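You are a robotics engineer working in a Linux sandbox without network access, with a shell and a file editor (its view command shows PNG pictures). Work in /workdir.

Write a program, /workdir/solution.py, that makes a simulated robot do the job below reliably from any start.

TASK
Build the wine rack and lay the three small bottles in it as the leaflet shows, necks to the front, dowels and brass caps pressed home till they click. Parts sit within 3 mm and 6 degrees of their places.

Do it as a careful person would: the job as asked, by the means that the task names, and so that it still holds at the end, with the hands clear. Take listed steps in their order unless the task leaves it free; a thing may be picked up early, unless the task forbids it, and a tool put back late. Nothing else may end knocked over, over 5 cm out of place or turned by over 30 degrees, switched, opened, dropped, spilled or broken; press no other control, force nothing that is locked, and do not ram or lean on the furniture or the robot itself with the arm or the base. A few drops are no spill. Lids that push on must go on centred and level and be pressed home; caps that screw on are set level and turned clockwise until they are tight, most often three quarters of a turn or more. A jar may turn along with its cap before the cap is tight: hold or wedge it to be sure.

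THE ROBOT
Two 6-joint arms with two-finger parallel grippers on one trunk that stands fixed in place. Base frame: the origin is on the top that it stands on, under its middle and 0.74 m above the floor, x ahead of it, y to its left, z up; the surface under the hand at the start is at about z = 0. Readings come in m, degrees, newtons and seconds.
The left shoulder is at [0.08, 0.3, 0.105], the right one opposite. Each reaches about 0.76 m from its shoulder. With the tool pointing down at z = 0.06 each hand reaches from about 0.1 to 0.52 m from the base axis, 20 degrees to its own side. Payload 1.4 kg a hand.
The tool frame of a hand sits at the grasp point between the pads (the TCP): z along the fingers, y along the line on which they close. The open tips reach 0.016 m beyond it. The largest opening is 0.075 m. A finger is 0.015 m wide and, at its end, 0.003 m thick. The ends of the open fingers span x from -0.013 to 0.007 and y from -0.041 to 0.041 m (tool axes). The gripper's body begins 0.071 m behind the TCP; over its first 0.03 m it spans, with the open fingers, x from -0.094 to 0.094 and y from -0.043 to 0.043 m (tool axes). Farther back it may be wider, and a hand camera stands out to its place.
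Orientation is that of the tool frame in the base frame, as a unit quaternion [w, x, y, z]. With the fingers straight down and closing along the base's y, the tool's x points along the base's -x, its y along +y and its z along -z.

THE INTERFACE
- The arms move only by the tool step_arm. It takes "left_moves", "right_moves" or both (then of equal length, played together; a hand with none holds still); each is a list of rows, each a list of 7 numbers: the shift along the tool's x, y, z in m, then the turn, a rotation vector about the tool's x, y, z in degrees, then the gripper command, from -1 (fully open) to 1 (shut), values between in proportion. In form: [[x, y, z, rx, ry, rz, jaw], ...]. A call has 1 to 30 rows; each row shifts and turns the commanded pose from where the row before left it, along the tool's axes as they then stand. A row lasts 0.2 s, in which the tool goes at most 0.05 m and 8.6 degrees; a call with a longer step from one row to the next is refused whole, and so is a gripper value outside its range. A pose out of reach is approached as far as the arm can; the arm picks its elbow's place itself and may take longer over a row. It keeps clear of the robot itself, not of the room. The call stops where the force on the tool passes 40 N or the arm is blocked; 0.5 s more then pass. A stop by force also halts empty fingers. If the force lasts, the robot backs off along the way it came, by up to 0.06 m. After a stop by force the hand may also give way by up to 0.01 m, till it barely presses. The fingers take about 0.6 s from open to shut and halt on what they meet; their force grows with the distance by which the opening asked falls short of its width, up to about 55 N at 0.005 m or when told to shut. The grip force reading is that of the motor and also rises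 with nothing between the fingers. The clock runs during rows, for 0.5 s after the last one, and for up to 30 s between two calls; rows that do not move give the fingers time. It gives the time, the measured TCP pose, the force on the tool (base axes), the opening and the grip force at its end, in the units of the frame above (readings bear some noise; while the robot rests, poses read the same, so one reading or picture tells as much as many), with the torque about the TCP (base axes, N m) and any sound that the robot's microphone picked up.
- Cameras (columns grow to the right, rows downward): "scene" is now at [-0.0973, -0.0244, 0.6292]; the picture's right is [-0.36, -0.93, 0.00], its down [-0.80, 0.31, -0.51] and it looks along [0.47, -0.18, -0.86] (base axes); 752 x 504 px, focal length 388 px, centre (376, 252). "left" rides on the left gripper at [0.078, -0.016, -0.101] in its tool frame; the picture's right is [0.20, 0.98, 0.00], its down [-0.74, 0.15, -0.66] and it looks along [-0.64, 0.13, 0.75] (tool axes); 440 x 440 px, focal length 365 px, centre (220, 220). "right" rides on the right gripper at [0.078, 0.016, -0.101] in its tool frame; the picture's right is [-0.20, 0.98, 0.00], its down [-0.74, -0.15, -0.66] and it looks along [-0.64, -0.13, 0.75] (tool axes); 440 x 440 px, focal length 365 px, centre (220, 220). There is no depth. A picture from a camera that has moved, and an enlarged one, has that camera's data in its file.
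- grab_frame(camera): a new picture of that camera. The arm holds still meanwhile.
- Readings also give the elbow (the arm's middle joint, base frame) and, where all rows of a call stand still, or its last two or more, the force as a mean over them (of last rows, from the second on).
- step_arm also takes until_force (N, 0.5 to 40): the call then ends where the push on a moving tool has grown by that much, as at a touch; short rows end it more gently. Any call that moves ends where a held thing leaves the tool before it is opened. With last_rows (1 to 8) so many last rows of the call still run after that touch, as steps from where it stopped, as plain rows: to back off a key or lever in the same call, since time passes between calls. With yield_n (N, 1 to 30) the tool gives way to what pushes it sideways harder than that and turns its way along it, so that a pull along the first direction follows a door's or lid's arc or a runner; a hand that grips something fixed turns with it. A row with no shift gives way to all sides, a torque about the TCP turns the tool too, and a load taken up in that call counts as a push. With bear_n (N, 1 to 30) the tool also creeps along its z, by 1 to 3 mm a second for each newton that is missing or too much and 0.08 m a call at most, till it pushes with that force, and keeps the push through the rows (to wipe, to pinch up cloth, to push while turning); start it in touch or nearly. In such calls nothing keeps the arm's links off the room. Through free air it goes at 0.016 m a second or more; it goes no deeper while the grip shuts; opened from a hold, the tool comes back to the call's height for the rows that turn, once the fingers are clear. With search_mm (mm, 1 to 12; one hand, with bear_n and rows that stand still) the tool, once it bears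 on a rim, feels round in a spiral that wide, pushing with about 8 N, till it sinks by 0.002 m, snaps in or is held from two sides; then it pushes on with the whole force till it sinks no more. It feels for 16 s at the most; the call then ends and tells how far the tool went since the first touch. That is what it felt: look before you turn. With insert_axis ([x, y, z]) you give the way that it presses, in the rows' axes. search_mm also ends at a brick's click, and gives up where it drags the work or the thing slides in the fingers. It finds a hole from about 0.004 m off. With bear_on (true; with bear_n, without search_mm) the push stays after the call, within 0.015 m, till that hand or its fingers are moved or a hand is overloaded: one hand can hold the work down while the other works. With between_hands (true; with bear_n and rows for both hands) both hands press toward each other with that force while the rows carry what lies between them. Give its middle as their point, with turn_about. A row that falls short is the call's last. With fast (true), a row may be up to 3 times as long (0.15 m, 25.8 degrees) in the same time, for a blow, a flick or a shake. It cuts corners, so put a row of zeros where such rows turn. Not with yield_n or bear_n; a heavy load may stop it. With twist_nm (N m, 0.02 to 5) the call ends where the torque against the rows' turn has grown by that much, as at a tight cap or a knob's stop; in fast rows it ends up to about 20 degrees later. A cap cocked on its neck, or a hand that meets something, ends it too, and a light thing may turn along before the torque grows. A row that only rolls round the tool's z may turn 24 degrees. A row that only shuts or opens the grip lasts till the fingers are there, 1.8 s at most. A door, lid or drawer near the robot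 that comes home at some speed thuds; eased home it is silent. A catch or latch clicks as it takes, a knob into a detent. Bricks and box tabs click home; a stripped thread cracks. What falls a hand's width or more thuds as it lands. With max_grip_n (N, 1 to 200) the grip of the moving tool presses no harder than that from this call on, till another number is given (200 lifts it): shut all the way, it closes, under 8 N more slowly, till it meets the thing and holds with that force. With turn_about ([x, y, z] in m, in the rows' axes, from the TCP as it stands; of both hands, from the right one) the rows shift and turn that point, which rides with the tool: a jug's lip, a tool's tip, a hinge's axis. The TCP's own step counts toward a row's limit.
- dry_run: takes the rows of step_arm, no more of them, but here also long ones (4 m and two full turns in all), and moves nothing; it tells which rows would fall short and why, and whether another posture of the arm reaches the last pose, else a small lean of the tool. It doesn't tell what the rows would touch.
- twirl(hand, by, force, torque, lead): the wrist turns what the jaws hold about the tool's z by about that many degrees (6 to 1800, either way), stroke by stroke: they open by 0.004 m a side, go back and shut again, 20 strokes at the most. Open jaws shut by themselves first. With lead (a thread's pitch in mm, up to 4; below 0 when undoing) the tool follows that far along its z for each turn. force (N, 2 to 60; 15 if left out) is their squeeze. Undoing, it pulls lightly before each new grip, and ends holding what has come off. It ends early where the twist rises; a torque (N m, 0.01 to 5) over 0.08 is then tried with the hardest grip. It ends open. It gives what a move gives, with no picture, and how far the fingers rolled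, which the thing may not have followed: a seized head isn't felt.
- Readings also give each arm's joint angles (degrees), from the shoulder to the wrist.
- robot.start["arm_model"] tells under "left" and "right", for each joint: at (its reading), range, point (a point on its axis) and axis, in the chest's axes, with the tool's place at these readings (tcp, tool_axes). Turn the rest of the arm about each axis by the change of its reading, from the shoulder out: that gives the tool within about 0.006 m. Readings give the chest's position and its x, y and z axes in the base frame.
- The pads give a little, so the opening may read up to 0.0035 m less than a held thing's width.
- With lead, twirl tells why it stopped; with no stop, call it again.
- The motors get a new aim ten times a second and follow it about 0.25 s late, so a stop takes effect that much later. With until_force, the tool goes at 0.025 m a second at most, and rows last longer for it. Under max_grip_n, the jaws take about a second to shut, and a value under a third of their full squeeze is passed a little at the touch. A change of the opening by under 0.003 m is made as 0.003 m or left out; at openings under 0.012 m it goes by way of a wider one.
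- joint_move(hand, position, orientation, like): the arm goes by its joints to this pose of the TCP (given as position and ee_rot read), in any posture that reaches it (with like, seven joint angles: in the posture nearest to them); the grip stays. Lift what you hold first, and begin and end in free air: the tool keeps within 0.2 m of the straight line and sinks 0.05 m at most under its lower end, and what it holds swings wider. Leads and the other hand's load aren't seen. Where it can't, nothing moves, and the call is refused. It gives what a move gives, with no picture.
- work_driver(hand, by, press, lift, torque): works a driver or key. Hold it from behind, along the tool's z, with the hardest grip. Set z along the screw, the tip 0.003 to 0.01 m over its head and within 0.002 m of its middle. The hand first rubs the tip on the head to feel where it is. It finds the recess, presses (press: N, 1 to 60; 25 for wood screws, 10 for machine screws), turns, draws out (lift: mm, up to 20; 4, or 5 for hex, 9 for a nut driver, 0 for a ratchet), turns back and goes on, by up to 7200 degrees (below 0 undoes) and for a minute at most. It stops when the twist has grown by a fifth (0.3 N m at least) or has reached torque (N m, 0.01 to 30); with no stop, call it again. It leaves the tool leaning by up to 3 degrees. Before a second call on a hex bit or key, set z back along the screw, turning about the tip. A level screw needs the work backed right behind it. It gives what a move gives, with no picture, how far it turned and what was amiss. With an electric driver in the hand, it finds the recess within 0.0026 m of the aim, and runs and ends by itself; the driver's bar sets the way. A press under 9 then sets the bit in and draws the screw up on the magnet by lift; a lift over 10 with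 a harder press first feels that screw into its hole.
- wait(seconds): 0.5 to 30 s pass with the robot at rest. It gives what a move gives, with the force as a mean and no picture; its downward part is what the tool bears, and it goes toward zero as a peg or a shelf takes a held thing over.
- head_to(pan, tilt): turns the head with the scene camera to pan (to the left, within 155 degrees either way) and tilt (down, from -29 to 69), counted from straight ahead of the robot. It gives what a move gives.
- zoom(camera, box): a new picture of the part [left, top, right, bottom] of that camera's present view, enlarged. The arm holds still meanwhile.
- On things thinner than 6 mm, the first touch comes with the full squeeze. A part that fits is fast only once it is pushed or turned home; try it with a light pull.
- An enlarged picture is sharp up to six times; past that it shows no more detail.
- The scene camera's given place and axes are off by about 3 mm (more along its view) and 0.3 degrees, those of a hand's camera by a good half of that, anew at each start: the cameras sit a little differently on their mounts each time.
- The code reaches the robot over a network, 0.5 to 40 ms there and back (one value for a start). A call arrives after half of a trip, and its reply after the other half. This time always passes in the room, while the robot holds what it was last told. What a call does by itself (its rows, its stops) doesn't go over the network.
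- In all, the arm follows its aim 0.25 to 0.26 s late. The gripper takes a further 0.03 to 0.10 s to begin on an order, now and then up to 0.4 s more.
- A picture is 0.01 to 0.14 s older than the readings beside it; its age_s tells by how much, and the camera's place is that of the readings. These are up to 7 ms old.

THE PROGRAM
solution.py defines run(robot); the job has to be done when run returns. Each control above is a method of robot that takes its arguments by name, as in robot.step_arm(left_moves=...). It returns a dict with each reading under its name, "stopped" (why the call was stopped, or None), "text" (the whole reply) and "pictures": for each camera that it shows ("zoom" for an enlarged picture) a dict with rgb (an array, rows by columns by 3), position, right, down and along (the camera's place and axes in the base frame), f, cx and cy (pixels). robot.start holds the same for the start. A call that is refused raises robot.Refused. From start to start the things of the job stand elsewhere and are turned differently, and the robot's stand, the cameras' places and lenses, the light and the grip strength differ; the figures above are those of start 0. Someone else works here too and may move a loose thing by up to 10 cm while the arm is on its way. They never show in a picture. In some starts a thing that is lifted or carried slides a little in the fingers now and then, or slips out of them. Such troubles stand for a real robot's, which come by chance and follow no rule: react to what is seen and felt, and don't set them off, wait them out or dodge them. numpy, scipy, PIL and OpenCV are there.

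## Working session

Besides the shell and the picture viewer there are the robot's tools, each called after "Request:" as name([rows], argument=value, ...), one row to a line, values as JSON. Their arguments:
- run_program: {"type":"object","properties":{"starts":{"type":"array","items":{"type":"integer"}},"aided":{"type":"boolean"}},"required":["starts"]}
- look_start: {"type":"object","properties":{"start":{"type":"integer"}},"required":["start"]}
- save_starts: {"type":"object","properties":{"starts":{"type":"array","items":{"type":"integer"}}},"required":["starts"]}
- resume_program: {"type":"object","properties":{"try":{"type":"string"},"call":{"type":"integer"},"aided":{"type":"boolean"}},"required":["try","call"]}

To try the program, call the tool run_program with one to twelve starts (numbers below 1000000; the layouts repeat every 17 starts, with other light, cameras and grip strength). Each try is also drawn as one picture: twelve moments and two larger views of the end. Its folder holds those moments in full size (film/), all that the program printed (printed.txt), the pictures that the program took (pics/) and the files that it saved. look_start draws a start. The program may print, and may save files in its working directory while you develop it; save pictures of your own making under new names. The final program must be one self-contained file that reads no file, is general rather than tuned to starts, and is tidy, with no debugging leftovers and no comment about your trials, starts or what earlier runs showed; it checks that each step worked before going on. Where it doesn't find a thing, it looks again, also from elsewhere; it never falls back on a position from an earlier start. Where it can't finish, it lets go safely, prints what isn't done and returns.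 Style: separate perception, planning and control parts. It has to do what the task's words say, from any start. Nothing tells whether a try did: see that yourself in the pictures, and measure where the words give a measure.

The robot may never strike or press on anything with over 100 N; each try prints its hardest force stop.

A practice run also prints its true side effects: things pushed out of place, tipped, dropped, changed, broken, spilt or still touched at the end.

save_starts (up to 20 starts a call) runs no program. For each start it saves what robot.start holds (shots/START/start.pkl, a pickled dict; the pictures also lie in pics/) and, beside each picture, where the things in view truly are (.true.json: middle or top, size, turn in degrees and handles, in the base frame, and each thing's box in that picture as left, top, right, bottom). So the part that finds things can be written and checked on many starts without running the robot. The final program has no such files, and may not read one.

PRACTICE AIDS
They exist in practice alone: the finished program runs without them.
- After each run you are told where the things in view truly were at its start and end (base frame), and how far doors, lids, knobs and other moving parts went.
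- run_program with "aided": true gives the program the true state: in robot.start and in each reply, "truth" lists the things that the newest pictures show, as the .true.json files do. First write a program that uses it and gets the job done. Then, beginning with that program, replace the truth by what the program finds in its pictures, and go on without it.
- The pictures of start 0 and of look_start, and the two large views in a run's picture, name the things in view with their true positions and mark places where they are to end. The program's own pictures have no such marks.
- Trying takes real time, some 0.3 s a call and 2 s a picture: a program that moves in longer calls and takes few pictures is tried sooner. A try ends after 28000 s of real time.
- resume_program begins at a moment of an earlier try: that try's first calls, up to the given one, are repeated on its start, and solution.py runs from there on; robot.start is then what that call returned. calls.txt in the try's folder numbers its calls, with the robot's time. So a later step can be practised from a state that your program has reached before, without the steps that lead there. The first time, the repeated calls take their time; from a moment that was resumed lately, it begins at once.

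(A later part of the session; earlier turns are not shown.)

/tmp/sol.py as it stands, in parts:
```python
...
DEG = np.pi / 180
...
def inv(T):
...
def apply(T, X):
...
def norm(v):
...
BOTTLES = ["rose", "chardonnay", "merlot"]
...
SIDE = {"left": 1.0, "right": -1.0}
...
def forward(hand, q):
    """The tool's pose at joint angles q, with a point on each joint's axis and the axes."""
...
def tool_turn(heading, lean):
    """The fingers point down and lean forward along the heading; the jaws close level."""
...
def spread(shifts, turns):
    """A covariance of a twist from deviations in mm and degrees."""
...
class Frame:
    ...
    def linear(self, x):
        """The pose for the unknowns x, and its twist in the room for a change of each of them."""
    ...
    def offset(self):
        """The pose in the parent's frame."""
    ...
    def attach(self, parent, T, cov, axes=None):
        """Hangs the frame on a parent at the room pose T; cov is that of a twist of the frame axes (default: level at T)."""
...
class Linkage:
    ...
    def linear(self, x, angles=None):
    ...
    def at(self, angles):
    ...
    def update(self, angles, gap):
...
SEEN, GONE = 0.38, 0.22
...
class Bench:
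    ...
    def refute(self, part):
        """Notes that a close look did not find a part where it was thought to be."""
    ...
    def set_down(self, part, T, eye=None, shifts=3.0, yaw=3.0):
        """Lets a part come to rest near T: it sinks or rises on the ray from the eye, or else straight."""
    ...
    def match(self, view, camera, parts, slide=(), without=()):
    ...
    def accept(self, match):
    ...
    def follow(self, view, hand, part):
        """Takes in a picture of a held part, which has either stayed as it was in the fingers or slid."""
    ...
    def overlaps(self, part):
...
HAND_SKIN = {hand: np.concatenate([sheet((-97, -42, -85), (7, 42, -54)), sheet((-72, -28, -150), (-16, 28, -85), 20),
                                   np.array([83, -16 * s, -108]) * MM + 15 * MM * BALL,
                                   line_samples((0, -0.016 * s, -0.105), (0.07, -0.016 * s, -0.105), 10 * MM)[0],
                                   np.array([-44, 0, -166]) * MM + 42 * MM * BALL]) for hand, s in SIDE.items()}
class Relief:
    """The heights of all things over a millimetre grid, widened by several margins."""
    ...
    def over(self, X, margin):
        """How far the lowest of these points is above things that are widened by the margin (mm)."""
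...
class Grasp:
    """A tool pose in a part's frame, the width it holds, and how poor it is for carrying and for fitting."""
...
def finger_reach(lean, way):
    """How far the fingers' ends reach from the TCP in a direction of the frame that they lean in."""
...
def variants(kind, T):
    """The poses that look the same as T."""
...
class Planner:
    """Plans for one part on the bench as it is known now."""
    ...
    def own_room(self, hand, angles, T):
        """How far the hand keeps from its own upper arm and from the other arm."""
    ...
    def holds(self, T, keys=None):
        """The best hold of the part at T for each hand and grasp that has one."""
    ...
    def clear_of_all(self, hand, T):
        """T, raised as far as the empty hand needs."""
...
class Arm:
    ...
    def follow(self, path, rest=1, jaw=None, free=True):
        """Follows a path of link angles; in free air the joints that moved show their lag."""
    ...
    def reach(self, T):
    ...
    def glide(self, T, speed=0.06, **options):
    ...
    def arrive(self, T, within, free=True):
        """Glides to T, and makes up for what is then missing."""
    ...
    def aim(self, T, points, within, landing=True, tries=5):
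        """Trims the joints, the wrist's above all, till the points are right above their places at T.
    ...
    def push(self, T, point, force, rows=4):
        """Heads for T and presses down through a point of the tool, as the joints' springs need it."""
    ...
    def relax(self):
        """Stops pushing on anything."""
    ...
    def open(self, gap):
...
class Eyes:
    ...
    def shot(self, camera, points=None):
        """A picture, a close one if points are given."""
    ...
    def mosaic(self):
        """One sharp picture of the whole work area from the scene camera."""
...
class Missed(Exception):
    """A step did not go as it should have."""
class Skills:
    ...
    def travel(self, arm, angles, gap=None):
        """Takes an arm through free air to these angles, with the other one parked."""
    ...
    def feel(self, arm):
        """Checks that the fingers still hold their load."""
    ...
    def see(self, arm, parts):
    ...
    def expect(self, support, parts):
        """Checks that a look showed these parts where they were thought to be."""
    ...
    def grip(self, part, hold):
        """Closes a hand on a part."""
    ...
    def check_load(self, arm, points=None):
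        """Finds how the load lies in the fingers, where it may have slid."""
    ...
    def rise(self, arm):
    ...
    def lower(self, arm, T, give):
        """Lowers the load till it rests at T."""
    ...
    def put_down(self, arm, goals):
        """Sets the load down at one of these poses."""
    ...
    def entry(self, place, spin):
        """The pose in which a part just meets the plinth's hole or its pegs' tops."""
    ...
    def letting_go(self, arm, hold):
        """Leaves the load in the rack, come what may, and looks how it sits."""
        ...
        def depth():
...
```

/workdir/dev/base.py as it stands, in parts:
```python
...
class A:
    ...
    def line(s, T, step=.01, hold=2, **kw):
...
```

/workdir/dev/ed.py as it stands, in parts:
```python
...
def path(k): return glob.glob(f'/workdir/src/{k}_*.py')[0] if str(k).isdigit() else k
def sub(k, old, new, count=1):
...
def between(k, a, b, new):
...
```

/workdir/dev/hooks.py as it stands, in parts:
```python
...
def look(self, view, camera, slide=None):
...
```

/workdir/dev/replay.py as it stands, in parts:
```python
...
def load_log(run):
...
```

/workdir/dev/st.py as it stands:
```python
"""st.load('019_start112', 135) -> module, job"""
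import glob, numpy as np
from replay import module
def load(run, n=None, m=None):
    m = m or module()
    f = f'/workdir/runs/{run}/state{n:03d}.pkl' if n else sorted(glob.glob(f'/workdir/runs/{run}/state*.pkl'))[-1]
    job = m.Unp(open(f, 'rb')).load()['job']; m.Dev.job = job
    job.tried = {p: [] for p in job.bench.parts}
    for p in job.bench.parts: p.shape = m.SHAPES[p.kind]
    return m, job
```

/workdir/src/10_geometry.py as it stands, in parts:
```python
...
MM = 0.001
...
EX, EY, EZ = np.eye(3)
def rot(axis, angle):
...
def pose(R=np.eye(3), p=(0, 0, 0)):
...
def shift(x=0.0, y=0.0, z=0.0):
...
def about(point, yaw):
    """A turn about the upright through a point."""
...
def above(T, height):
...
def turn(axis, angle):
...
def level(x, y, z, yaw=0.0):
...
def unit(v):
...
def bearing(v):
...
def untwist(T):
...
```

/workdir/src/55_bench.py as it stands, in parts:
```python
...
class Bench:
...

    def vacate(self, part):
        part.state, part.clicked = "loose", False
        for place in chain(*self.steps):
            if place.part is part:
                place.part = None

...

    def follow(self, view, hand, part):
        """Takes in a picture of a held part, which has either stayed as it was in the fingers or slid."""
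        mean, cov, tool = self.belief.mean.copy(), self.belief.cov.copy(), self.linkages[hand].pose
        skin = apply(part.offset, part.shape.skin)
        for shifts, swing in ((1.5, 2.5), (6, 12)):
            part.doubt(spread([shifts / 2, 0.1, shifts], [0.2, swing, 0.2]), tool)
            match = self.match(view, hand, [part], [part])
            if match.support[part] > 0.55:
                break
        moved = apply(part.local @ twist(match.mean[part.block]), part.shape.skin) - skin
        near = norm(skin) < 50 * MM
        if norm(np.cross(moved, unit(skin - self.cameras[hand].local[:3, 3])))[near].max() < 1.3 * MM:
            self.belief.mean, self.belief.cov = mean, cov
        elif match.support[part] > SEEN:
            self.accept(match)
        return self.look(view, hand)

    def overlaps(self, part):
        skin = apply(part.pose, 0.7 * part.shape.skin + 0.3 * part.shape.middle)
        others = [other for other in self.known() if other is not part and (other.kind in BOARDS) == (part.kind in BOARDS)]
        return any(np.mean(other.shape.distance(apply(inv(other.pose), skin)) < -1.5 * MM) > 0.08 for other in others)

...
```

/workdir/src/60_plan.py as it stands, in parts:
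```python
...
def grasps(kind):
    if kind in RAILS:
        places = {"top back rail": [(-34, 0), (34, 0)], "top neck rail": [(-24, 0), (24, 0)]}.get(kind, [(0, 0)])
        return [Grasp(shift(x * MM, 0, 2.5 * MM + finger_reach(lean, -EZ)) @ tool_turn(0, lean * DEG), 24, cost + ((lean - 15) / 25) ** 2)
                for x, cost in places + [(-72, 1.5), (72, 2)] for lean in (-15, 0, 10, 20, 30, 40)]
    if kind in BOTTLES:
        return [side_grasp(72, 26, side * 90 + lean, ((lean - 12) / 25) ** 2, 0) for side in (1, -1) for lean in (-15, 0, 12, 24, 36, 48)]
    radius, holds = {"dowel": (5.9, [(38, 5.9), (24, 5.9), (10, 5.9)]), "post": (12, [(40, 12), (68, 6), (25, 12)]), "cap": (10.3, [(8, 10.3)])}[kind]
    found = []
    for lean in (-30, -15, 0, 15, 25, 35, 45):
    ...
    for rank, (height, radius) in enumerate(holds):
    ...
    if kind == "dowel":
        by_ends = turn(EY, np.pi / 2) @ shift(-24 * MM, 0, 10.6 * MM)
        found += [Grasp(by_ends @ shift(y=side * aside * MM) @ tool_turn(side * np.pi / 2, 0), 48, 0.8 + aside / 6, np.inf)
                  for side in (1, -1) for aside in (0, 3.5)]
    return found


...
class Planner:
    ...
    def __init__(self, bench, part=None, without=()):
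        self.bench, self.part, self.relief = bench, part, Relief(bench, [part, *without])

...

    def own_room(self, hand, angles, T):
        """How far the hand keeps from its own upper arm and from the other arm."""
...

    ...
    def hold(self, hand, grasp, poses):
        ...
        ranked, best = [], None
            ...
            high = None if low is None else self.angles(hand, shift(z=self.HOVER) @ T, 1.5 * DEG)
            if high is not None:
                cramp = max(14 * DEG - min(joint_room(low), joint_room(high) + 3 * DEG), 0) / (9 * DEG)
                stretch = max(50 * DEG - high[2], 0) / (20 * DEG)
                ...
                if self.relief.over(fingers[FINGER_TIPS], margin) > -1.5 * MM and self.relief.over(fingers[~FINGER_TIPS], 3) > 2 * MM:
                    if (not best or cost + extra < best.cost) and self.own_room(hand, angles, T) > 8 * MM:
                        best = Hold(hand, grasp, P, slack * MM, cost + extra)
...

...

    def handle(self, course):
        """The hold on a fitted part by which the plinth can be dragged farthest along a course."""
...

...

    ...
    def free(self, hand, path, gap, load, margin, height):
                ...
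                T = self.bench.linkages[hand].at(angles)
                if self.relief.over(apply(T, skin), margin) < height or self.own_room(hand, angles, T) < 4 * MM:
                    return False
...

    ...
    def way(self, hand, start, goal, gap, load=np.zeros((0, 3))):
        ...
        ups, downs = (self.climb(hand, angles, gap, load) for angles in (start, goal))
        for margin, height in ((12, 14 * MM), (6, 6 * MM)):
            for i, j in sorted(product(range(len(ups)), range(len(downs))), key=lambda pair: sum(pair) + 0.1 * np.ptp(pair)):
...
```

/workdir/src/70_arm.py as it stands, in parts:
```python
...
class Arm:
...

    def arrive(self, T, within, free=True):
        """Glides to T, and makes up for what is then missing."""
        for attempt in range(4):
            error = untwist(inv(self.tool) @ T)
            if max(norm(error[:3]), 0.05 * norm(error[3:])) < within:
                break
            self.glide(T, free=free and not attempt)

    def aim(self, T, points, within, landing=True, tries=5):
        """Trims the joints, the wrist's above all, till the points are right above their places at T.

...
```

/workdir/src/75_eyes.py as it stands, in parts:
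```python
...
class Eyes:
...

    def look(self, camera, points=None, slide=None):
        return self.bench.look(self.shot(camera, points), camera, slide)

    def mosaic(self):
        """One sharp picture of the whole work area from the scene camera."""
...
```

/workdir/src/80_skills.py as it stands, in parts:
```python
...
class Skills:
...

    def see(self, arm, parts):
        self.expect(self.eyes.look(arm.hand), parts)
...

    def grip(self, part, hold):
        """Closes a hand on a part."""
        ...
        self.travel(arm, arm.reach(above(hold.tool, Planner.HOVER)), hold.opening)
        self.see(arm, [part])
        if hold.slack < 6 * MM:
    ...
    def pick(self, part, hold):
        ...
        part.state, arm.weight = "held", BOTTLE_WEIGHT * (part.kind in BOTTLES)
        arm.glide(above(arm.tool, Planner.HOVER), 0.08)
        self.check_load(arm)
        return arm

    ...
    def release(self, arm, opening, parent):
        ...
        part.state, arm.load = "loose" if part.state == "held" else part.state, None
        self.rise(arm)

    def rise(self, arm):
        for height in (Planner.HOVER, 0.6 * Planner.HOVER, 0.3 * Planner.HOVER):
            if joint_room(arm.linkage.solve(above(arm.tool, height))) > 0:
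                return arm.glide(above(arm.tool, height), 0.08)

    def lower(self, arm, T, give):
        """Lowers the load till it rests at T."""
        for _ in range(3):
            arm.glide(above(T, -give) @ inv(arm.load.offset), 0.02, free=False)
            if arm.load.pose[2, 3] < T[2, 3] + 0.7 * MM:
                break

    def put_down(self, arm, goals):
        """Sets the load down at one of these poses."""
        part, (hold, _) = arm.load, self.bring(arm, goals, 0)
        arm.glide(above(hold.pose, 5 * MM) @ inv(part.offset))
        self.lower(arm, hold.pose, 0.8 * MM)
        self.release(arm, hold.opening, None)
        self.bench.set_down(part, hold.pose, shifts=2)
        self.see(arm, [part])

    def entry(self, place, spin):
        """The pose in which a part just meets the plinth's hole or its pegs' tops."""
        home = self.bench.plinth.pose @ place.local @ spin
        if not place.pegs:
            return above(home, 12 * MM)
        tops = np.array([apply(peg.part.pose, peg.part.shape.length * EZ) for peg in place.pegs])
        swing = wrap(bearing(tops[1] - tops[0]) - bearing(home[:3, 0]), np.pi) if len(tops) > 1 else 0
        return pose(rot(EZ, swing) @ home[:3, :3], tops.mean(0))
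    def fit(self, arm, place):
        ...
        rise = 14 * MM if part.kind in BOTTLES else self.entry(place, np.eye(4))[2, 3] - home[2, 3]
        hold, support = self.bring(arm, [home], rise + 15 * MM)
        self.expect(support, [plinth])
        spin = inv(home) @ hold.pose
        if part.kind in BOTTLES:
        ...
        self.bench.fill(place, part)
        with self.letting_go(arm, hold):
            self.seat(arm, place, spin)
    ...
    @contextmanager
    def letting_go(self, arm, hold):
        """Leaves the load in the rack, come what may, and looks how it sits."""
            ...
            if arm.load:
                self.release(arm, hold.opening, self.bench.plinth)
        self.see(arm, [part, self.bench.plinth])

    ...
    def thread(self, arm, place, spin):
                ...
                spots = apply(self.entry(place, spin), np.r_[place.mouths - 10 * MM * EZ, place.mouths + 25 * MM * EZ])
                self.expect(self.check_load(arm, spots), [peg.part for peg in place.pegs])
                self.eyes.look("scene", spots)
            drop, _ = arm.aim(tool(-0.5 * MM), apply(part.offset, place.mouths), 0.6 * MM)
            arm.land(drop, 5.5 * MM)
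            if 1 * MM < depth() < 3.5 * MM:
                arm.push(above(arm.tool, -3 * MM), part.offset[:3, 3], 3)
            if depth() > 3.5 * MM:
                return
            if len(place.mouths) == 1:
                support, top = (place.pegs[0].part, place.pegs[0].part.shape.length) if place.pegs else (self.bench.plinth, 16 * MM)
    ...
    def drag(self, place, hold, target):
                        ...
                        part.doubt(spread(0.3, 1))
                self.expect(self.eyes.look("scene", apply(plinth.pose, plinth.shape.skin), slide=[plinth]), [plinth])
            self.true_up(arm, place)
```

View /workdir/pics/m.png

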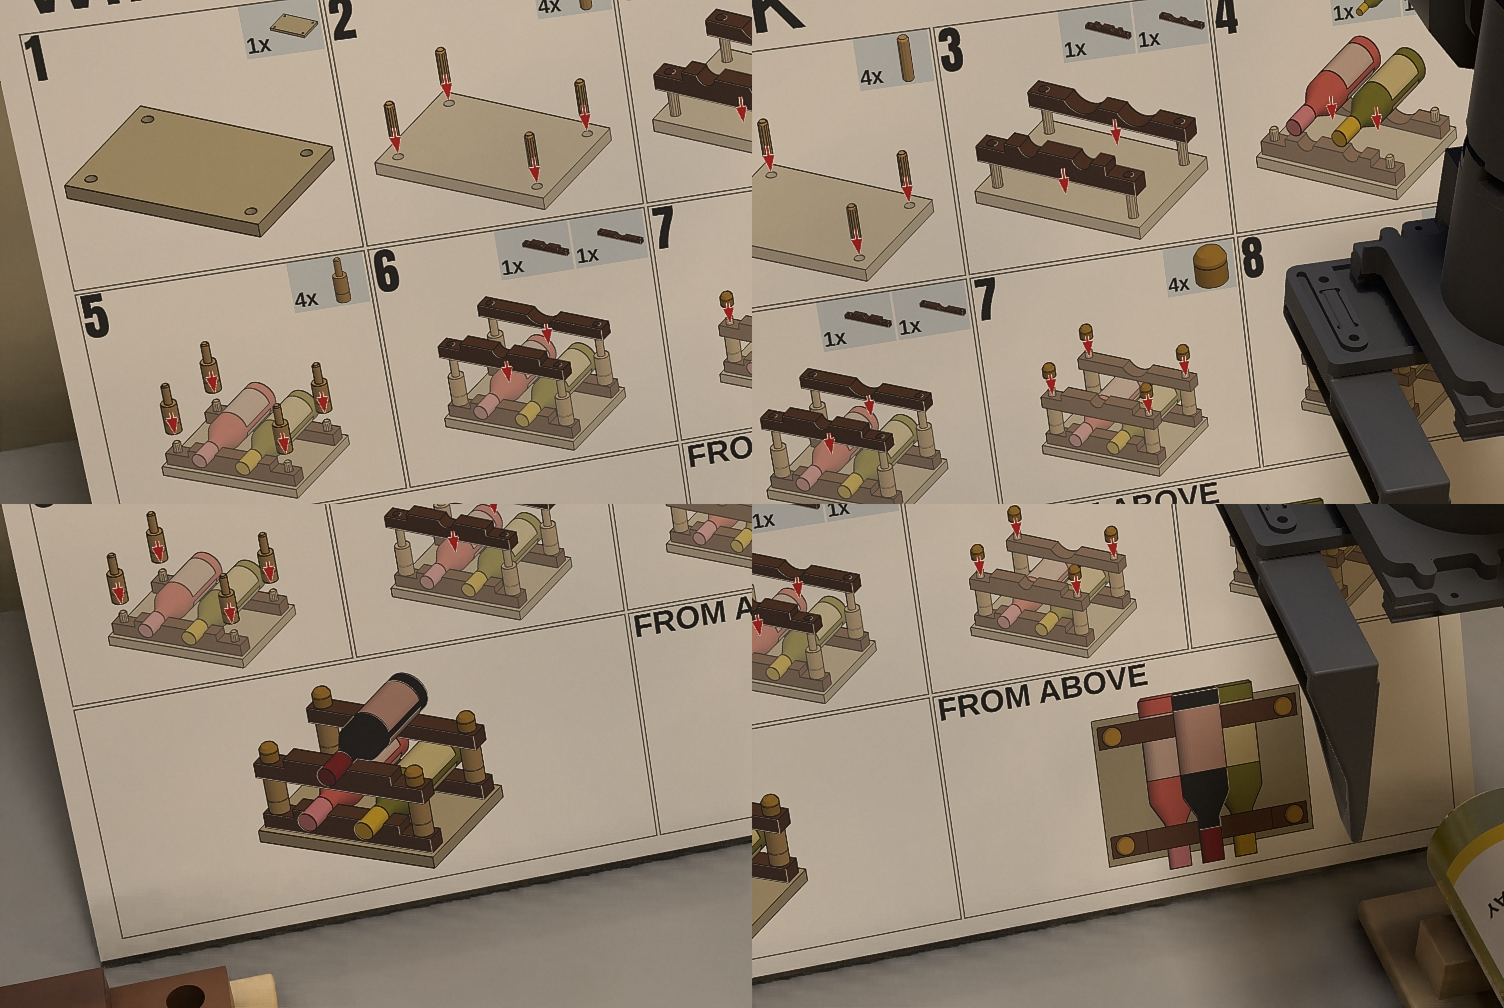

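```bash
cd /workdir; cat > /tmp/b.py <<'EOF'
import cv2, numpy as np
im = cv2.imread('runs/003_start0/pics/008_zoom.png').astype(np.float32)
# cap centres by colour
b,g,r = im.transpose(2,0,1)
mask = ((r>90)&(r-b>70)&(g>0.55*r)&(g<0.8*r)).astype(np.uint8)
n,lab,st,cen = cv2.connectedComponentsWithStats(mask)
guess = [(360,234),(531,202),(373,342),(542,311)]
C = [cen[np.argmin(np.linalg.norm(cen-q,axis=1)+1e3*(st[:,4]<100))] for q in guess]
print(C)
k=4
dst = np.array([(-95,-60),(95,-60),(-95,60),(95,60)])*k+(130*k,110*k)
H = cv2.getPerspectiveTransform(np.float32(C), np.float32(dst))
out = cv2.warpPerspective(im,H,(260*k,220*k),flags=cv2.INTER_CUBIC)
G = out.sum(2)
for x in (-95,-50,-37,0,37,50):
    p = G[:, (130+x)*k-10:(130+x)*k+10].mean(1); d=np.abs(np.gradient(p))
    top=np.argmax(p<p[:8].mean()*0.7); bot=len(p)-np.argmax(p[::-1]<p[-8:].mean()*0.7)-1
    print(x,'back %.1f front %.1f'%(110-top/k, 110-bot/k))
for y in (-95,95): cv2.line(out,(0,(110+y)*k),(260*k,(110+y)*k),(255,255,0),1)
cv2.imwrite('pics/m.png',np.clip(out*1.4,0,255))
EOF
python /tmp/b.py
```

```text
[array([360.04455446, 232.53960396]), array([530.81875, 201.6125 ]), array([373.57352941, 341.46078431]), array([492.98148148, 338.17901235])]
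-95 back 110.0 front -89.0
-50 back 107.8 front -82.2
-37 back 107.0 front -79.8
0 back 105.0 front -109.8
37 back 103.0 front -104.0
50 back 102.2 front -101.8[ WARN:0@0.102] global loadsave.cpp:1063 imwrite_ Unsupported depth image for selected encoder is fallbacked to CV_8U.
```

View /workdir/pics/m.png

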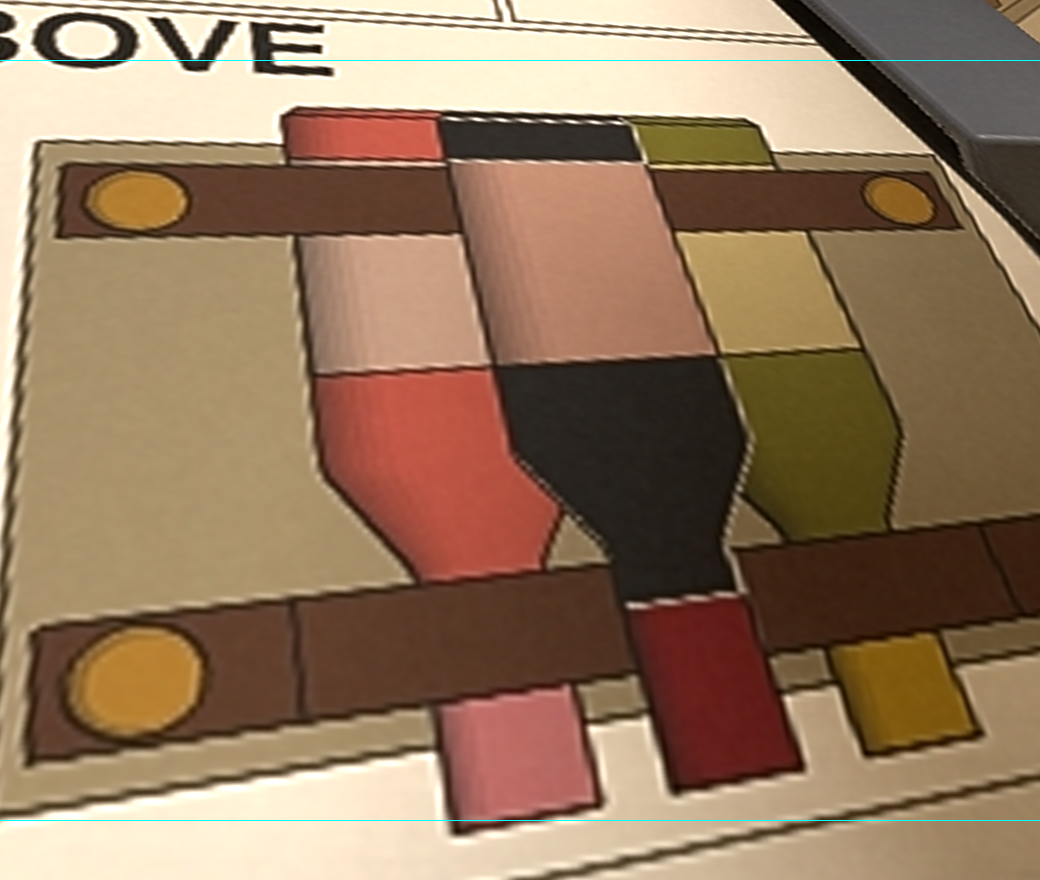

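```bash
cd /workdir; sed -i 's/mask = .*/mask = ((r>70)\&(r-b>50)\&(g>0.55*r)\&(g<0.8*r)).astype(np.uint8)/' /tmp/b.py; sed -i 's/np.clip(out\*1.4,0,255)/np.clip(out*1.4,0,255).astype(np.uint8)/' /tmp/b.py; python /tmp/b.py
```

```text
[array([359.69960474, 232.44664032]), array([530.66517857, 201.58928571]), array([373.27235772, 341.34146341]), array([542.40782123, 309.5698324 ])]
-95 back 80.8 front -105.8
-50 back 110.0 front -105.5
-37 back 95.5 front -105.5
0 back 95.5 front -105.5
37 back 95.5 front -105.2
50 back 95.5 front -105.5
```

View /workdir/pics/m.png

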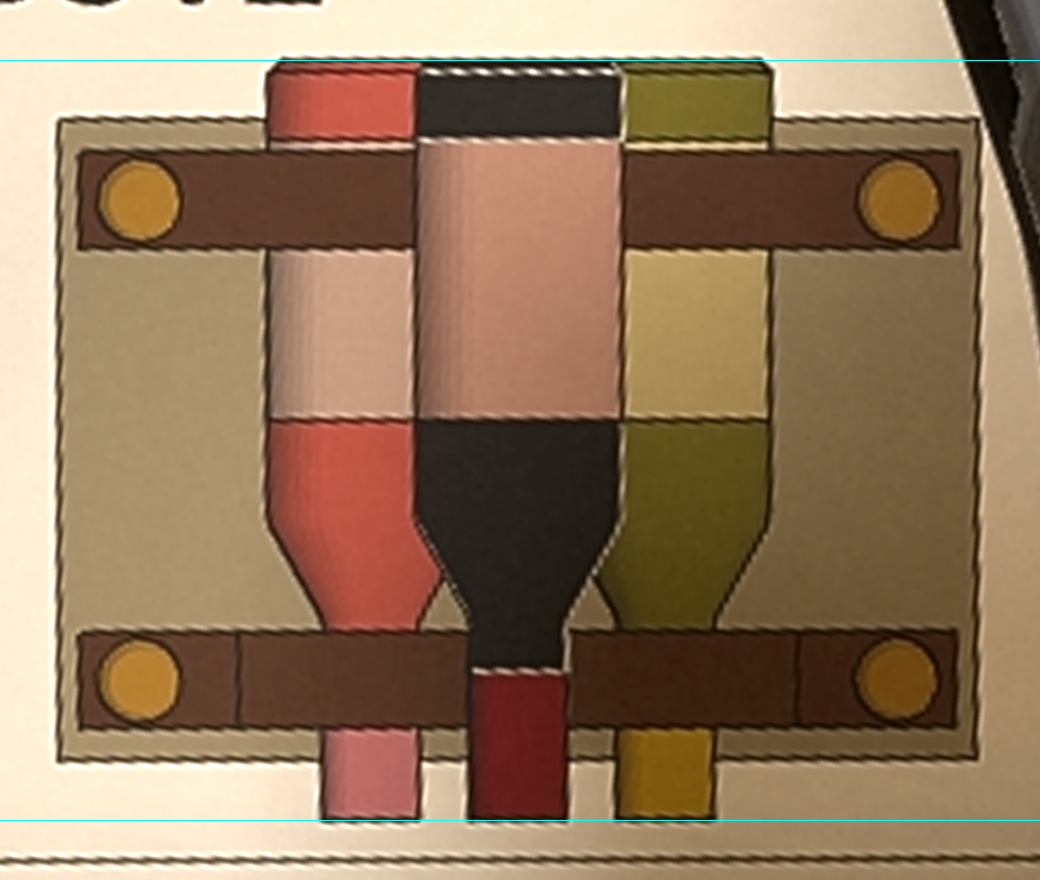

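```bash
cd /workdir; cat > /tmp/a.py <<'EOF'
import sys; sys.path.insert(0,'/workdir/dev')
from st import *
from replay import load_log
m, job = load('019_start108', 632); globals().update({k:v for k,v in m.__dict__.items() if k not in ('load','run')})
def room(hand, q, step=1):
    T,(b,s,e,*_),_ = forward(hand,q)
    X = apply(T, HAND_SKIN[hand][::step])
    share = np.clip((X - s) @ (e - s) / norm(e - s) ** 2, 0, 1)
    d = norm(X - s - share[:, None] * (e - s))
    return d.min()*1e3, share[d.argmin()], apply(inv(T), X[d.argmin()])*1e3, (norm((X-b)[:,:2])+1*(X[:,2]>.15)).min()*1e3
q = np.array([-12.6,-33.7,146.2,47.1,95.6,14.9])*DEG
print(room('right',q), room('right',q,2))
print('true-nominal', (job.bench.linkages['right'].at(q)-forward('right',q)[0])[:3,3]*1e3)
# closest approaches in all logs
import glob
best=[]
for r in glob.glob('/workdir/runs/01[3-9]*'):
    try: L = load_log(r)
    except Exception: continue
    for n,name,kw,rep in L:
        for h in SIDE:
            if h+'_joint angles' in rep and (kw.get('hand')==h or h+'_moves' in kw):
                q=np.delete(rep[h+'_joint angles'],2)*DEG
                rr=room(h,q)
                if rr[0]<72: best.append((round(rr[0]),round(rr[1],2),rr[2].round(),round(rr[3]),r[-12:],n,h,np.round(q/DEG),'BODY' if "robot's body" in rep['text'] else ''))
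for b in sorted(best,key=lambda b:b[0])[:24]: print(*b)
print([ (b[0],b[4],b[5]) for b in best if b[-1]])
EOF
python /tmp/a.py
```

```text
(np.float64(44.631460493615585), np.float64(0.0), array([  93.6,    5.4, -108. ]), np.float64(58.34284386010453)) (np.float64(44.631460493615585), np.float64(0.0), array([  93.6,    5.4, -108. ]), np.float64(58.34284386010453))
true-nominal [ 6.  13.3 -8.2]Traceback (most recent call last):
  File "/tmp/a.py", line 25, in <module>
    if rr[0]<72: best.append((round(rr[0]),round(rr[1],2),rr[2].round(),round(rr[3]),r[-12:],n,h,np.round(q/DEG),'BODY' if "robot's body" in rep['text'] else ''))
                                                                                                                                             ~~~^^^^^^^^
KeyError: 'text'
```

```bash
cd /workdir; sed -i "s/rep\['text'\]/rep.get('text','')/" /tmp/a.py; python /tmp/a.py
```

```text
(np.float64(44.631460493615585), np.float64(0.0), array([  93.6,    5.4, -108. ]), np.float64(58.34284386010453)) (np.float64(44.631460493615585), np.float64(0.0), array([  93.6,    5.4, -108. ]), np.float64(58.34284386010453))
true-nominal [ 6.  13.3 -8.2]
45 0.0 [  94.    5. -108.] 58 019_start108 638 right [-13. -34. 146.  47.  96.  15.] BODY
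45 0.0 [  94.    5. -108.] 59 019_start108 639 right [-13. -34. 146.  47.  95.  15.] 
45 0.0 [  94.    5. -108.] 59 019_start108 640 right [-13. -34. 146.  47.  95.  15.] 
47 0.05 [  7.  42. -54.] 63 s/013_start7 50 right [ 81.  -4. 140.  79. 113. -27.] 
48 0.07 [  7.  42. -54.] 63 s/013_start7 51 right [ 81.  -5. 140.  80. 113. -28.] 
48 0.02 [  94.   -5. -108.] 54 s/013_start6 162 left [ 32. -39. 141.  51.  97.  12.] 
48 0.02 [  94.   -5. -108.] 55 s/013_start6 164 left [ 32. -39. 141.  51.  98.  12.] 
49 0.06 [  7.  42. -54.] 64 s/013_start7 49 right [ 81.  -4. 140.  80. 113. -28.] 
49 0.02 [  94.   -5. -108.] 55 s/013_start6 165 left [ 32. -39. 141.  51.  98.  12.] 
50 0.07 [  7.  42. -54.] 66 s/013_start7 48 right [ 81.  -4. 140.  80. 113. -30.] 
51 0.1 [  7.  42. -54.] 66 s/013_start7 46 right [ 80.  -5. 138.  82. 113. -30.] 
52 0.15 [  7.  42. -54.] 64 s/013_start7 53 right [ 80.  -8. 136.  87. 113. -28.] 
52 0.13 [  98.  -16. -108.] 148 s/013_start6 137 left [ 30. -30. 134.  57.  90.  -4.] 
53 0.14 [  7.  42. -54.] 65 s/013_start7 52 right [ 81.  -8. 136.  86. 113. -28.] 
53 0.13 [  98.  -16. -108.] 150 s/013_start6 136 left [ 30. -29. 134.  57.  90.  -5.] 
54 0.0 [  94.    5. -108.] 73 019_start108 681 right [-34. -26. 145.  40.  94.   9.] 
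54 0.0 [  94.    5. -108.] 73 019_start108 682 right [-34. -26. 145.  40.  94.   9.] 
56 0.15 [  98.  -16. -108.] 153 s/013_start6 134 left [ 30. -29. 132.  58.  90.  -5.] 
56 0.0 [  94.    5. -108.] 75 019_start108 680 right [-34. -25. 144.  40.  94.   9.] 
58 0.0 [  7. -42. -54.] 78 019_start111 203 right [ 18. -29. 141.  74. 116.  90.] 
58 0.0 [  7. -42. -54.] 78 019_start111 209 right [ 18. -29. 141.  75. 115.  91.] 
59 0.0 [  7. -42. -54.] 79 019_start111 187 right [ 19. -29. 141.  74. 115.  91.] 
59 0.0 [  7. -42. -54.] 78 019_start111 198 right [ 18. -29. 141.  74. 115.  90.] 
60 0.0 [  7. -42. -54.] 80 019_start111 156 right [ 19. -27. 141.  74. 116.  91.] 
[(45, '019_start108', 638)]
```

```bash
cd /workdir/dev; cat ed.py; cat > /tmp/e1.py <<'EOF'
import sys; sys.path.insert(0, '/workdir/dev')
from ed import *
# ---- bench
between('55', '    def follow(self, view, hand, part):', '    def overlaps(self, part):', '''    def refit(self, view, camera, part):
        """Takes it that a part has moved or slid, by as little as will do, if the picture shows so; gives its support."""
        def skin(match):
            return apply(inv(self.cameras[camera].linear(match.mean)[0]) @ part.linear(match.mean)[0], part.shape.skin)

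        if part.parent is None:
            axes, doubts = shift(*part.middle), [spread([s, s, 0.05], [0.02, 0.02, s]) for s in (2, 8)]
        elif part.parent is self.plinth:
            axes, doubts = shift(*part.middle), [spread(1.5, 3)]
        else:
            axes, doubts = part.parent.pose, [spread([s, 0.1, s], [0.2, 2 * s, 0.2]) for s in (1.3, 5, 12)]
        mean, cov, near = self.belief.mean.copy(), self.belief.cov.copy(), norm(apply(inv(axes) @ part.pose, part.shape.skin)) < 50 * MM
        stayed = self.match(view, camera, [part], [part])
        for doubt in doubts:
            part.doubt(doubt, axes)
            moved = self.match(view, camera, [part], [part])
            if moved.support[part] > max(0.6, stayed.support[part] - 0.05):
                break
        way = norm(np.cross(skin(moved) - skin(stayed), unit(skin(stayed))))[near].max(initial=0)
        if moved.support[part] > max(0.5, stayed.support[part] + (0.12 if way < 1.3 * MM else -0.05)):
            self.accept(moved)
            return moved.support[part]
        self.belief.mean, self.belief.cov = mean, cov
        return stayed.support[part]

''')
sub('55', '''    def vacate(self, part):''', '''    def leave(self, place, T):
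        """Notes that a hand has left a part in its place at about T, as far as holes and pegs allow."""
        home, up = self.plinth.pose @ place.local, place.error(inv(self.plinth.pose) @ T)[1]
        if place.kind not in BOTTLES:
            T = pose(T[:3, :3], (*home[:2, 3], T[2, 3]))
        place.part.attach(self.plinth, above(T, -up * (place.part.clicked or up < 0)), spread(1, 1.5))

    def vacate(self, part):''')
# ---- planner
between('60', '    def own_room(self, hand, angles, T):', '        share = np.clip', '''    def own_room(self, hand, angles):
        """How far the hand keeps from its own upper arm and from the other arm, as the robot itself reckons it."""
        T, (_, shoulder, elbow, *_), _ = forward(hand, angles)
        X = apply(T, HAND_SKIN[hand][::2])
''')
sub('60', 'self.own_room(hand, angles, T) > 8 * MM', 'self.own_room(hand, angles) > 5 * MM')
sub('60', 'self.own_room(hand, angles, T) < 4 * MM', 'self.own_room(hand, angles) < 0')
sub('60', '            if high is not None:\n', '            if high is not None and high[2] > 24 * DEG:\n')
sub('60', '''        by_ends = turn(EY, np.pi / 2) @ shift(-24 * MM, 0, 10.6 * MM)
        found += [Grasp(by_ends @ shift(y=side * aside * MM) @ tool_turn(side * np.pi / 2, 0), 48, 0.8 + aside / 6, np.inf)
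                  for side in (1, -1) for aside in (0, 3.5)]
''', '''        for side, (lean, aside) in product((1, -1), ((0, 0), (0, 3.5), (0, -7), (-15, -3), (25, 0))):
            across = turn(EY, np.pi / 2) @ shift(-24 * MM, side * aside * MM) @ tool_turn(side * np.pi / 2, lean * DEG)
            back = (finger_reach(lean, -EZ) - 5.1 * MM) / np.cos(lean * DEG)
            found.append(Grasp(across @ shift(z=-back), 48, 0.8 + abs(aside) / 6 + abs(lean) / 40, np.inf))
''')
sub('60', '''    def handle(self, course):''', '''    def nudge(self):
        """A push on the end of a lying part that swings it to where it can be taken.

        Gives the hold of the shut fingers before the push, the shifts of their way, and the pose in which it should leave the part.
        """
        shape, crowded, found = self.part.shape, Planner(self.bench, None, self.without), []
        ends = apply(self.part.pose, np.outer((0, shape.length), EZ))
        for (tail, head), angle in product((ends, ends[::-1]), np.array([0, 35, -35]) * DEG):
            axis = unit((head - tail) * (1, 1, 0))
            way = 22 * MM * rot(EZ, angle) @ axis
            T = shift(*way) @ about(tail, -np.arcsin(22 * MM * np.sin(angle) / shape.length)) @ self.part.pose
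            if self.relief.over(apply(T, np.outer(np.linspace(0, shape.length, 9), EZ)), 3) < 2 * MM or not self.holds(T):
                continue
            for hand, lean, run_up in product(SIDE, (-30, -15, 0, 15, 30), (11 * MM, 18 * MM)):
                tips = Grasp(shift(z=(2.5 + abs(lean) / 10) * MM) @ tool_turn(0, lean * DEG) @ shift(z=-15.7 * MM), 0, 0)
                spot, shifts = tail - run_up * axis - shape.radius * EZ, [(run_up - 5 * MM) * axis, way]
                start = crowded.hold(hand, tips, [level(*spot, yaw) for yaw in np.arange(0, 360, 15) * DEG])
                if start and (end := self.hold(hand, tips, [shift(*sum(shifts)) @ start.pose])):
                    found.append((start.cost + end.cost + 100 * run_up, start, shifts, T))
        return min(found, key=lambda entry: entry[0])[1:] if found else None

    def outlook(self, hand, point):
        """The angles at which a hand's camera looks at a point from close by, or None."""
        azimuth = bearing(point[:2] - (0.06, 0.3 * SIDE[hand]))
        for swing, lean in product((0, 40, -40), (15, 35, -15)):
            angles = self.angles(hand, self.clear_of_all(hand, shift(*point) @ tool_turn(azimuth + swing * DEG, lean * DEG)), 8 * DEG)
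            if angles is not None and angles[2] > 24 * DEG and self.own_room(hand, angles) > 5 * MM:
                return angles
        return None

    def handle(self, course):''')
sub('60', 'self.bench, self.part, self.relief = bench, part, Relief(bench, [part, *without])', 'self.bench, self.part, self.without, self.relief = bench, part, without, Relief(bench, [part, *without])')
sub('60', '((12, 14 * MM), (6, 6 * MM)):', '((12, 14 * MM), (6, 6 * MM), (3, 1 * MM)):')
# ---- arm
between('70', '    def arrive(self, T, within, free=True):', '    def aim(', '''    def arrive(self, T, within, free=True):
        """Glides to T, and makes up for what is then missing, with less and less claim."""
        for attempt in range(6):
            error = untwist(inv(self.tool) @ T)
            if max(norm(error[:3]), 0.05 * norm(error[3:])) < within + 0.3 * MM * attempt:
                break
            self.glide(T, free=free and not attempt)

''')
# ---- eyes
between('75', '    def look(self, camera, points=None, slide=None):', '    def mosaic(', '')
# ---- skills
between('80', '    def see(self, arm, parts):', '    def grip(', '''    def see(self, camera, parts=(), points=None, slide=None):
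        """Takes in a picture, in which a load may have slid; it has to show these parts near where they were thought to be."""
        view = self.eyes.shot(camera, points)
        if camera in self.arms and self.arms[camera].load:
            self.feel(self.arms[camera])
            self.bench.refit(view, camera, self.arms[camera].load)
        support = self.bench.look(view, camera, slide)
        for part in parts:
            if support.get(part, 1) < SEEN and self.bench.refit(view, camera, part) < SEEN:
                self.bench.refute(part)
                raise Missed(f"the {part.kind} is not where it was")

    def inspect(self, part):
        """Looks at a part with both hands' cameras, to tell at what height it lies."""
        part.doubt(spread(3, 4), shift(*part.middle))
        for hand, arm in self.arms.items():
            if (angles := Planner(self.bench).outlook(hand, part.middle)) is not None:
                self.travel(arm, angles)
                self.see(hand, [part])

    def nudge(self, part, start, shifts, T):
        """Pushes a lying part to about T with the shut fingers."""
        arm = self.arms[start.hand]
        self.travel(arm, arm.reach(above(start.tool, Planner.HOVER)), 0)
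        self.see(arm.hand, [part])
        arm.arrive(start.tool, 1.2 * MM)
        for way in np.cumsum(shifts, 0):
            arm.glide(shift(*way) @ start.tool, 0.015, free=False)
        arm.glide(shift(*way - 0.5 * shifts[0]) @ above(start.tool, 3 * MM), 0.03)
        self.rise(arm)
        self.bench.set_down(part, T, shifts=5, yaw=4)
        self.see(arm.hand, [part])

''')
sub('80', 'self.see(arm, [part])', 'self.see(arm.hand, [part])', 3)
sub('80', 'self.see(arm, [part, self.bench.plinth])', 'self.see(arm.hand, [part, self.bench.plinth])')
between('80', '        arm.glide(above(arm.tool, Planner.HOVER), 0.08)\n        self.check_load(arm)', '    def rise(self, arm):', '''        self.rise(arm)
        self.see(arm.hand)
        return arm

    def bring(self, arm, goals, height, shown=()):
        """Carries the load to that height above the best of the goal poses, where a look has to show some parts; gives the hold."""
        part = arm.load
        for _ in range(3):
            before, planner = part.offset, Planner(self.bench, part)
            grasp = Grasp(inv(before), arm.width / MM + 1.5, 0)
            hold = planner.hold(arm.hand, grasp, [T for goal in goals for T in variants(part.kind, goal)])
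            if hold is None:
                raise Missed(f"the {part.kind} cannot be set down as it is held")
            self.travel(arm, arm.reach(above(hold.tool, max(height, Planner.HOVER))))
            self.see(arm.hand, shown)
            if norm(apply(before, part.shape.skin) - apply(part.offset, part.shape.skin)).max() < 6 * MM:
                break
        return hold

    def release(self, arm, opening):
        """Opens the fingers on the load; gives its pose."""
        arm.weight = 0.0
        arm.relax()
        part, T = arm.load, arm.load.pose
        arm.open(opening)
        part.attach(None, T, spread(2, 2))
        part.state, arm.load = "loose" if part.state == "held" else part.state, None
        return T

''')
between('80', '    def put_down(self, arm, goals):', '    def entry(', '''    def put_down(self, arm, goals):
        """Sets the load down at one of these poses."""
        part, hold = arm.load, self.bring(arm, goals, 0)
        arm.glide(above(hold.pose, 5 * MM) @ inv(part.offset))
        self.lower(arm, hold.pose, 0.8 * MM)
        self.release(arm, hold.opening)
        self.bench.set_down(part, hold.pose, shifts=2)
        self.rise(arm)
        self.see(arm.hand, [part])

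''')
sub('80', '''        hold, support = self.bring(arm, [home], rise + 15 * MM)
        self.expect(support, [plinth])
''', '''        hold = self.bring(arm, [home], rise + 15 * MM, [plinth, part])
''')
sub('80', 'with self.letting_go(arm, hold):', 'with self.letting_go(arm, place, hold):', 3)
sub('80', 'def letting_go(self, arm, hold):', 'def letting_go(self, arm, place, hold):')
sub('80', '''                self.release(arm, hold.opening, self.bench.plinth)
''', '''                self.bench.leave(place, self.release(arm, hold.opening))
                self.rise(arm)
''')
sub('80', '''            self.check_load(arm)
            home =''', '''            self.see(arm.hand, [place.part])
            home =''')
sub('80', '''        self.check_load(arm)
        self.eyes.look("scene", apply(part.pose, part.shape.skin))''', '''        self.see(arm.hand, [part])
        self.see("scene", points=apply(part.pose, part.shape.skin))''')
sub('80', '''                self.expect(self.check_load(arm, spots), [peg.part for peg in place.pegs])
                self.eyes.look("scene", spots)''', '''                self.see(arm.hand, [part, *(peg.part for peg in place.pegs)], spots)
                self.see("scene", points=spots)''')
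sub('80', '''            if 1 * MM < depth() < 3.5 * MM:
                arm.push(above(arm.tool, -3 * MM), part.offset[:3, 3], 3)
            if depth() > 3.5 * MM:
                return
            if len(place.mouths) == 1:''', '''            for force in (3, 7):
                if 1 * MM < depth() < 4.5 * MM:
                    arm.push(above(arm.tool, -3 * MM), part.offset[:3, 3], force)
            if depth() > 4.5 * MM:
                return
            if len(place.mouths) == 1 and depth() < 2 * MM:''')
sub('80', 'self.expect(self.eyes.look("scene", apply(plinth.pose, plinth.shape.skin), slide=[plinth]), [plinth])', 'self.see("scene", [plinth], apply(plinth.pose, plinth.shape.skin), [plinth])')
EOF
python /tmp/e1.py; grep -n "check_load\|expect\|eyes.look" ../src/*.py hooks.py; cat ../src/10_geometry.py | sed -n 1,95p
```

```text
import glob
def path(k): return glob.glob(f'/workdir/src/{k}_*.py')[0] if str(k).isdigit() else k
def sub(k, old, new, count=1):
    p=path(k);s=open(p).read(); assert s.count(old)==count,(p,old[:80],s.count(old)); open(p,'w').write(s.replace(old,new))
def between(k, a, b, new):
    p=path(k);s=open(p).read();i=s.index(a);j=s.index(b,i+1) if b else len(s);open(p,'w').write(s[:i]+new+s[j:])
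hooks.py:95:trace(Skills, 'check_load', lambda s, r, arm, *a: inhand(arm) + ' ' + terr(arm.load), True)
from contextlib import contextmanager, suppress
from functools import cache, cached_property
from itertools import chain, islice, product, takewhile

import cv2
import numpy as np
from scipy.spatial.transform import Rotation

# ======================================================================================
# Geometry: poses are 4 x 4 matrices, twists are three shifts and a rotation vector
# ======================================================================================

MM = 0.001
DEG = np.pi / 180
EX, EY, EZ = np.eye(3)


def rot(axis, angle):
    return cv2.Rodrigues(np.asarray(axis, float) * angle)[0]


def pose(R=np.eye(3), p=(0, 0, 0)):
    T = np.eye(4)
    T[:3, :3], T[:3, 3] = R, p
    return T


def shift(x=0.0, y=0.0, z=0.0):
    return pose(p=(x, y, z))


def about(point, yaw):
    """A turn about the upright through a point."""
    return shift(*point) @ turn(EZ, yaw) @ shift(*-point)


def above(T, height):
    return shift(z=height) @ T


def turn(axis, angle):
    return pose(rot(axis, angle))


def level(x, y, z, yaw=0.0):
    return pose(rot(EZ, yaw), (x, y, z))


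def inv(T):
    return pose(T[:3, :3].T, -T[:3, :3].T @ T[:3, 3])


def apply(T, X):
    return np.asarray(X) @ T[:3, :3].T + T[:3, 3]


def norm(v):
    return np.sqrt((np.asarray(v, float) ** 2).sum(-1))


def unit(v):
    return np.asarray(v, float) / np.maximum(norm(v), 1e-12)[..., None]


def wrap(angle, period=2 * np.pi):
    return (angle + period / 2) % period - period / 2


def bearing(v):
    return np.arctan2(v[1], v[0])


def twist(v):
    return pose(rot(v[3:6], 1.0), v[:3])


def untwist(T):
    return np.r_[T[:3, 3], Rotation.from_matrix(T[:3, :3]).as_rotvec()]


def adjoint(T):
    """Takes a twist in the frame T to the same motion as a twist of the outer frame."""
    A = np.zeros((6, 6))
    A[:3, :3] = A[3:, 3:] = T[:3, :3]
    A[:3, 3:] = np.cross(T[:3, 3], T[:3, :3].T).T
    return A


def blend(A, B, k):
    """The pose a share k of the way from A to B."""
    return A @ twist(k * untwist(inv(A) @ B))


def line_samples(a, b, step):
    a, b = np.asarray(a, float), np.asarray(b, float)
```

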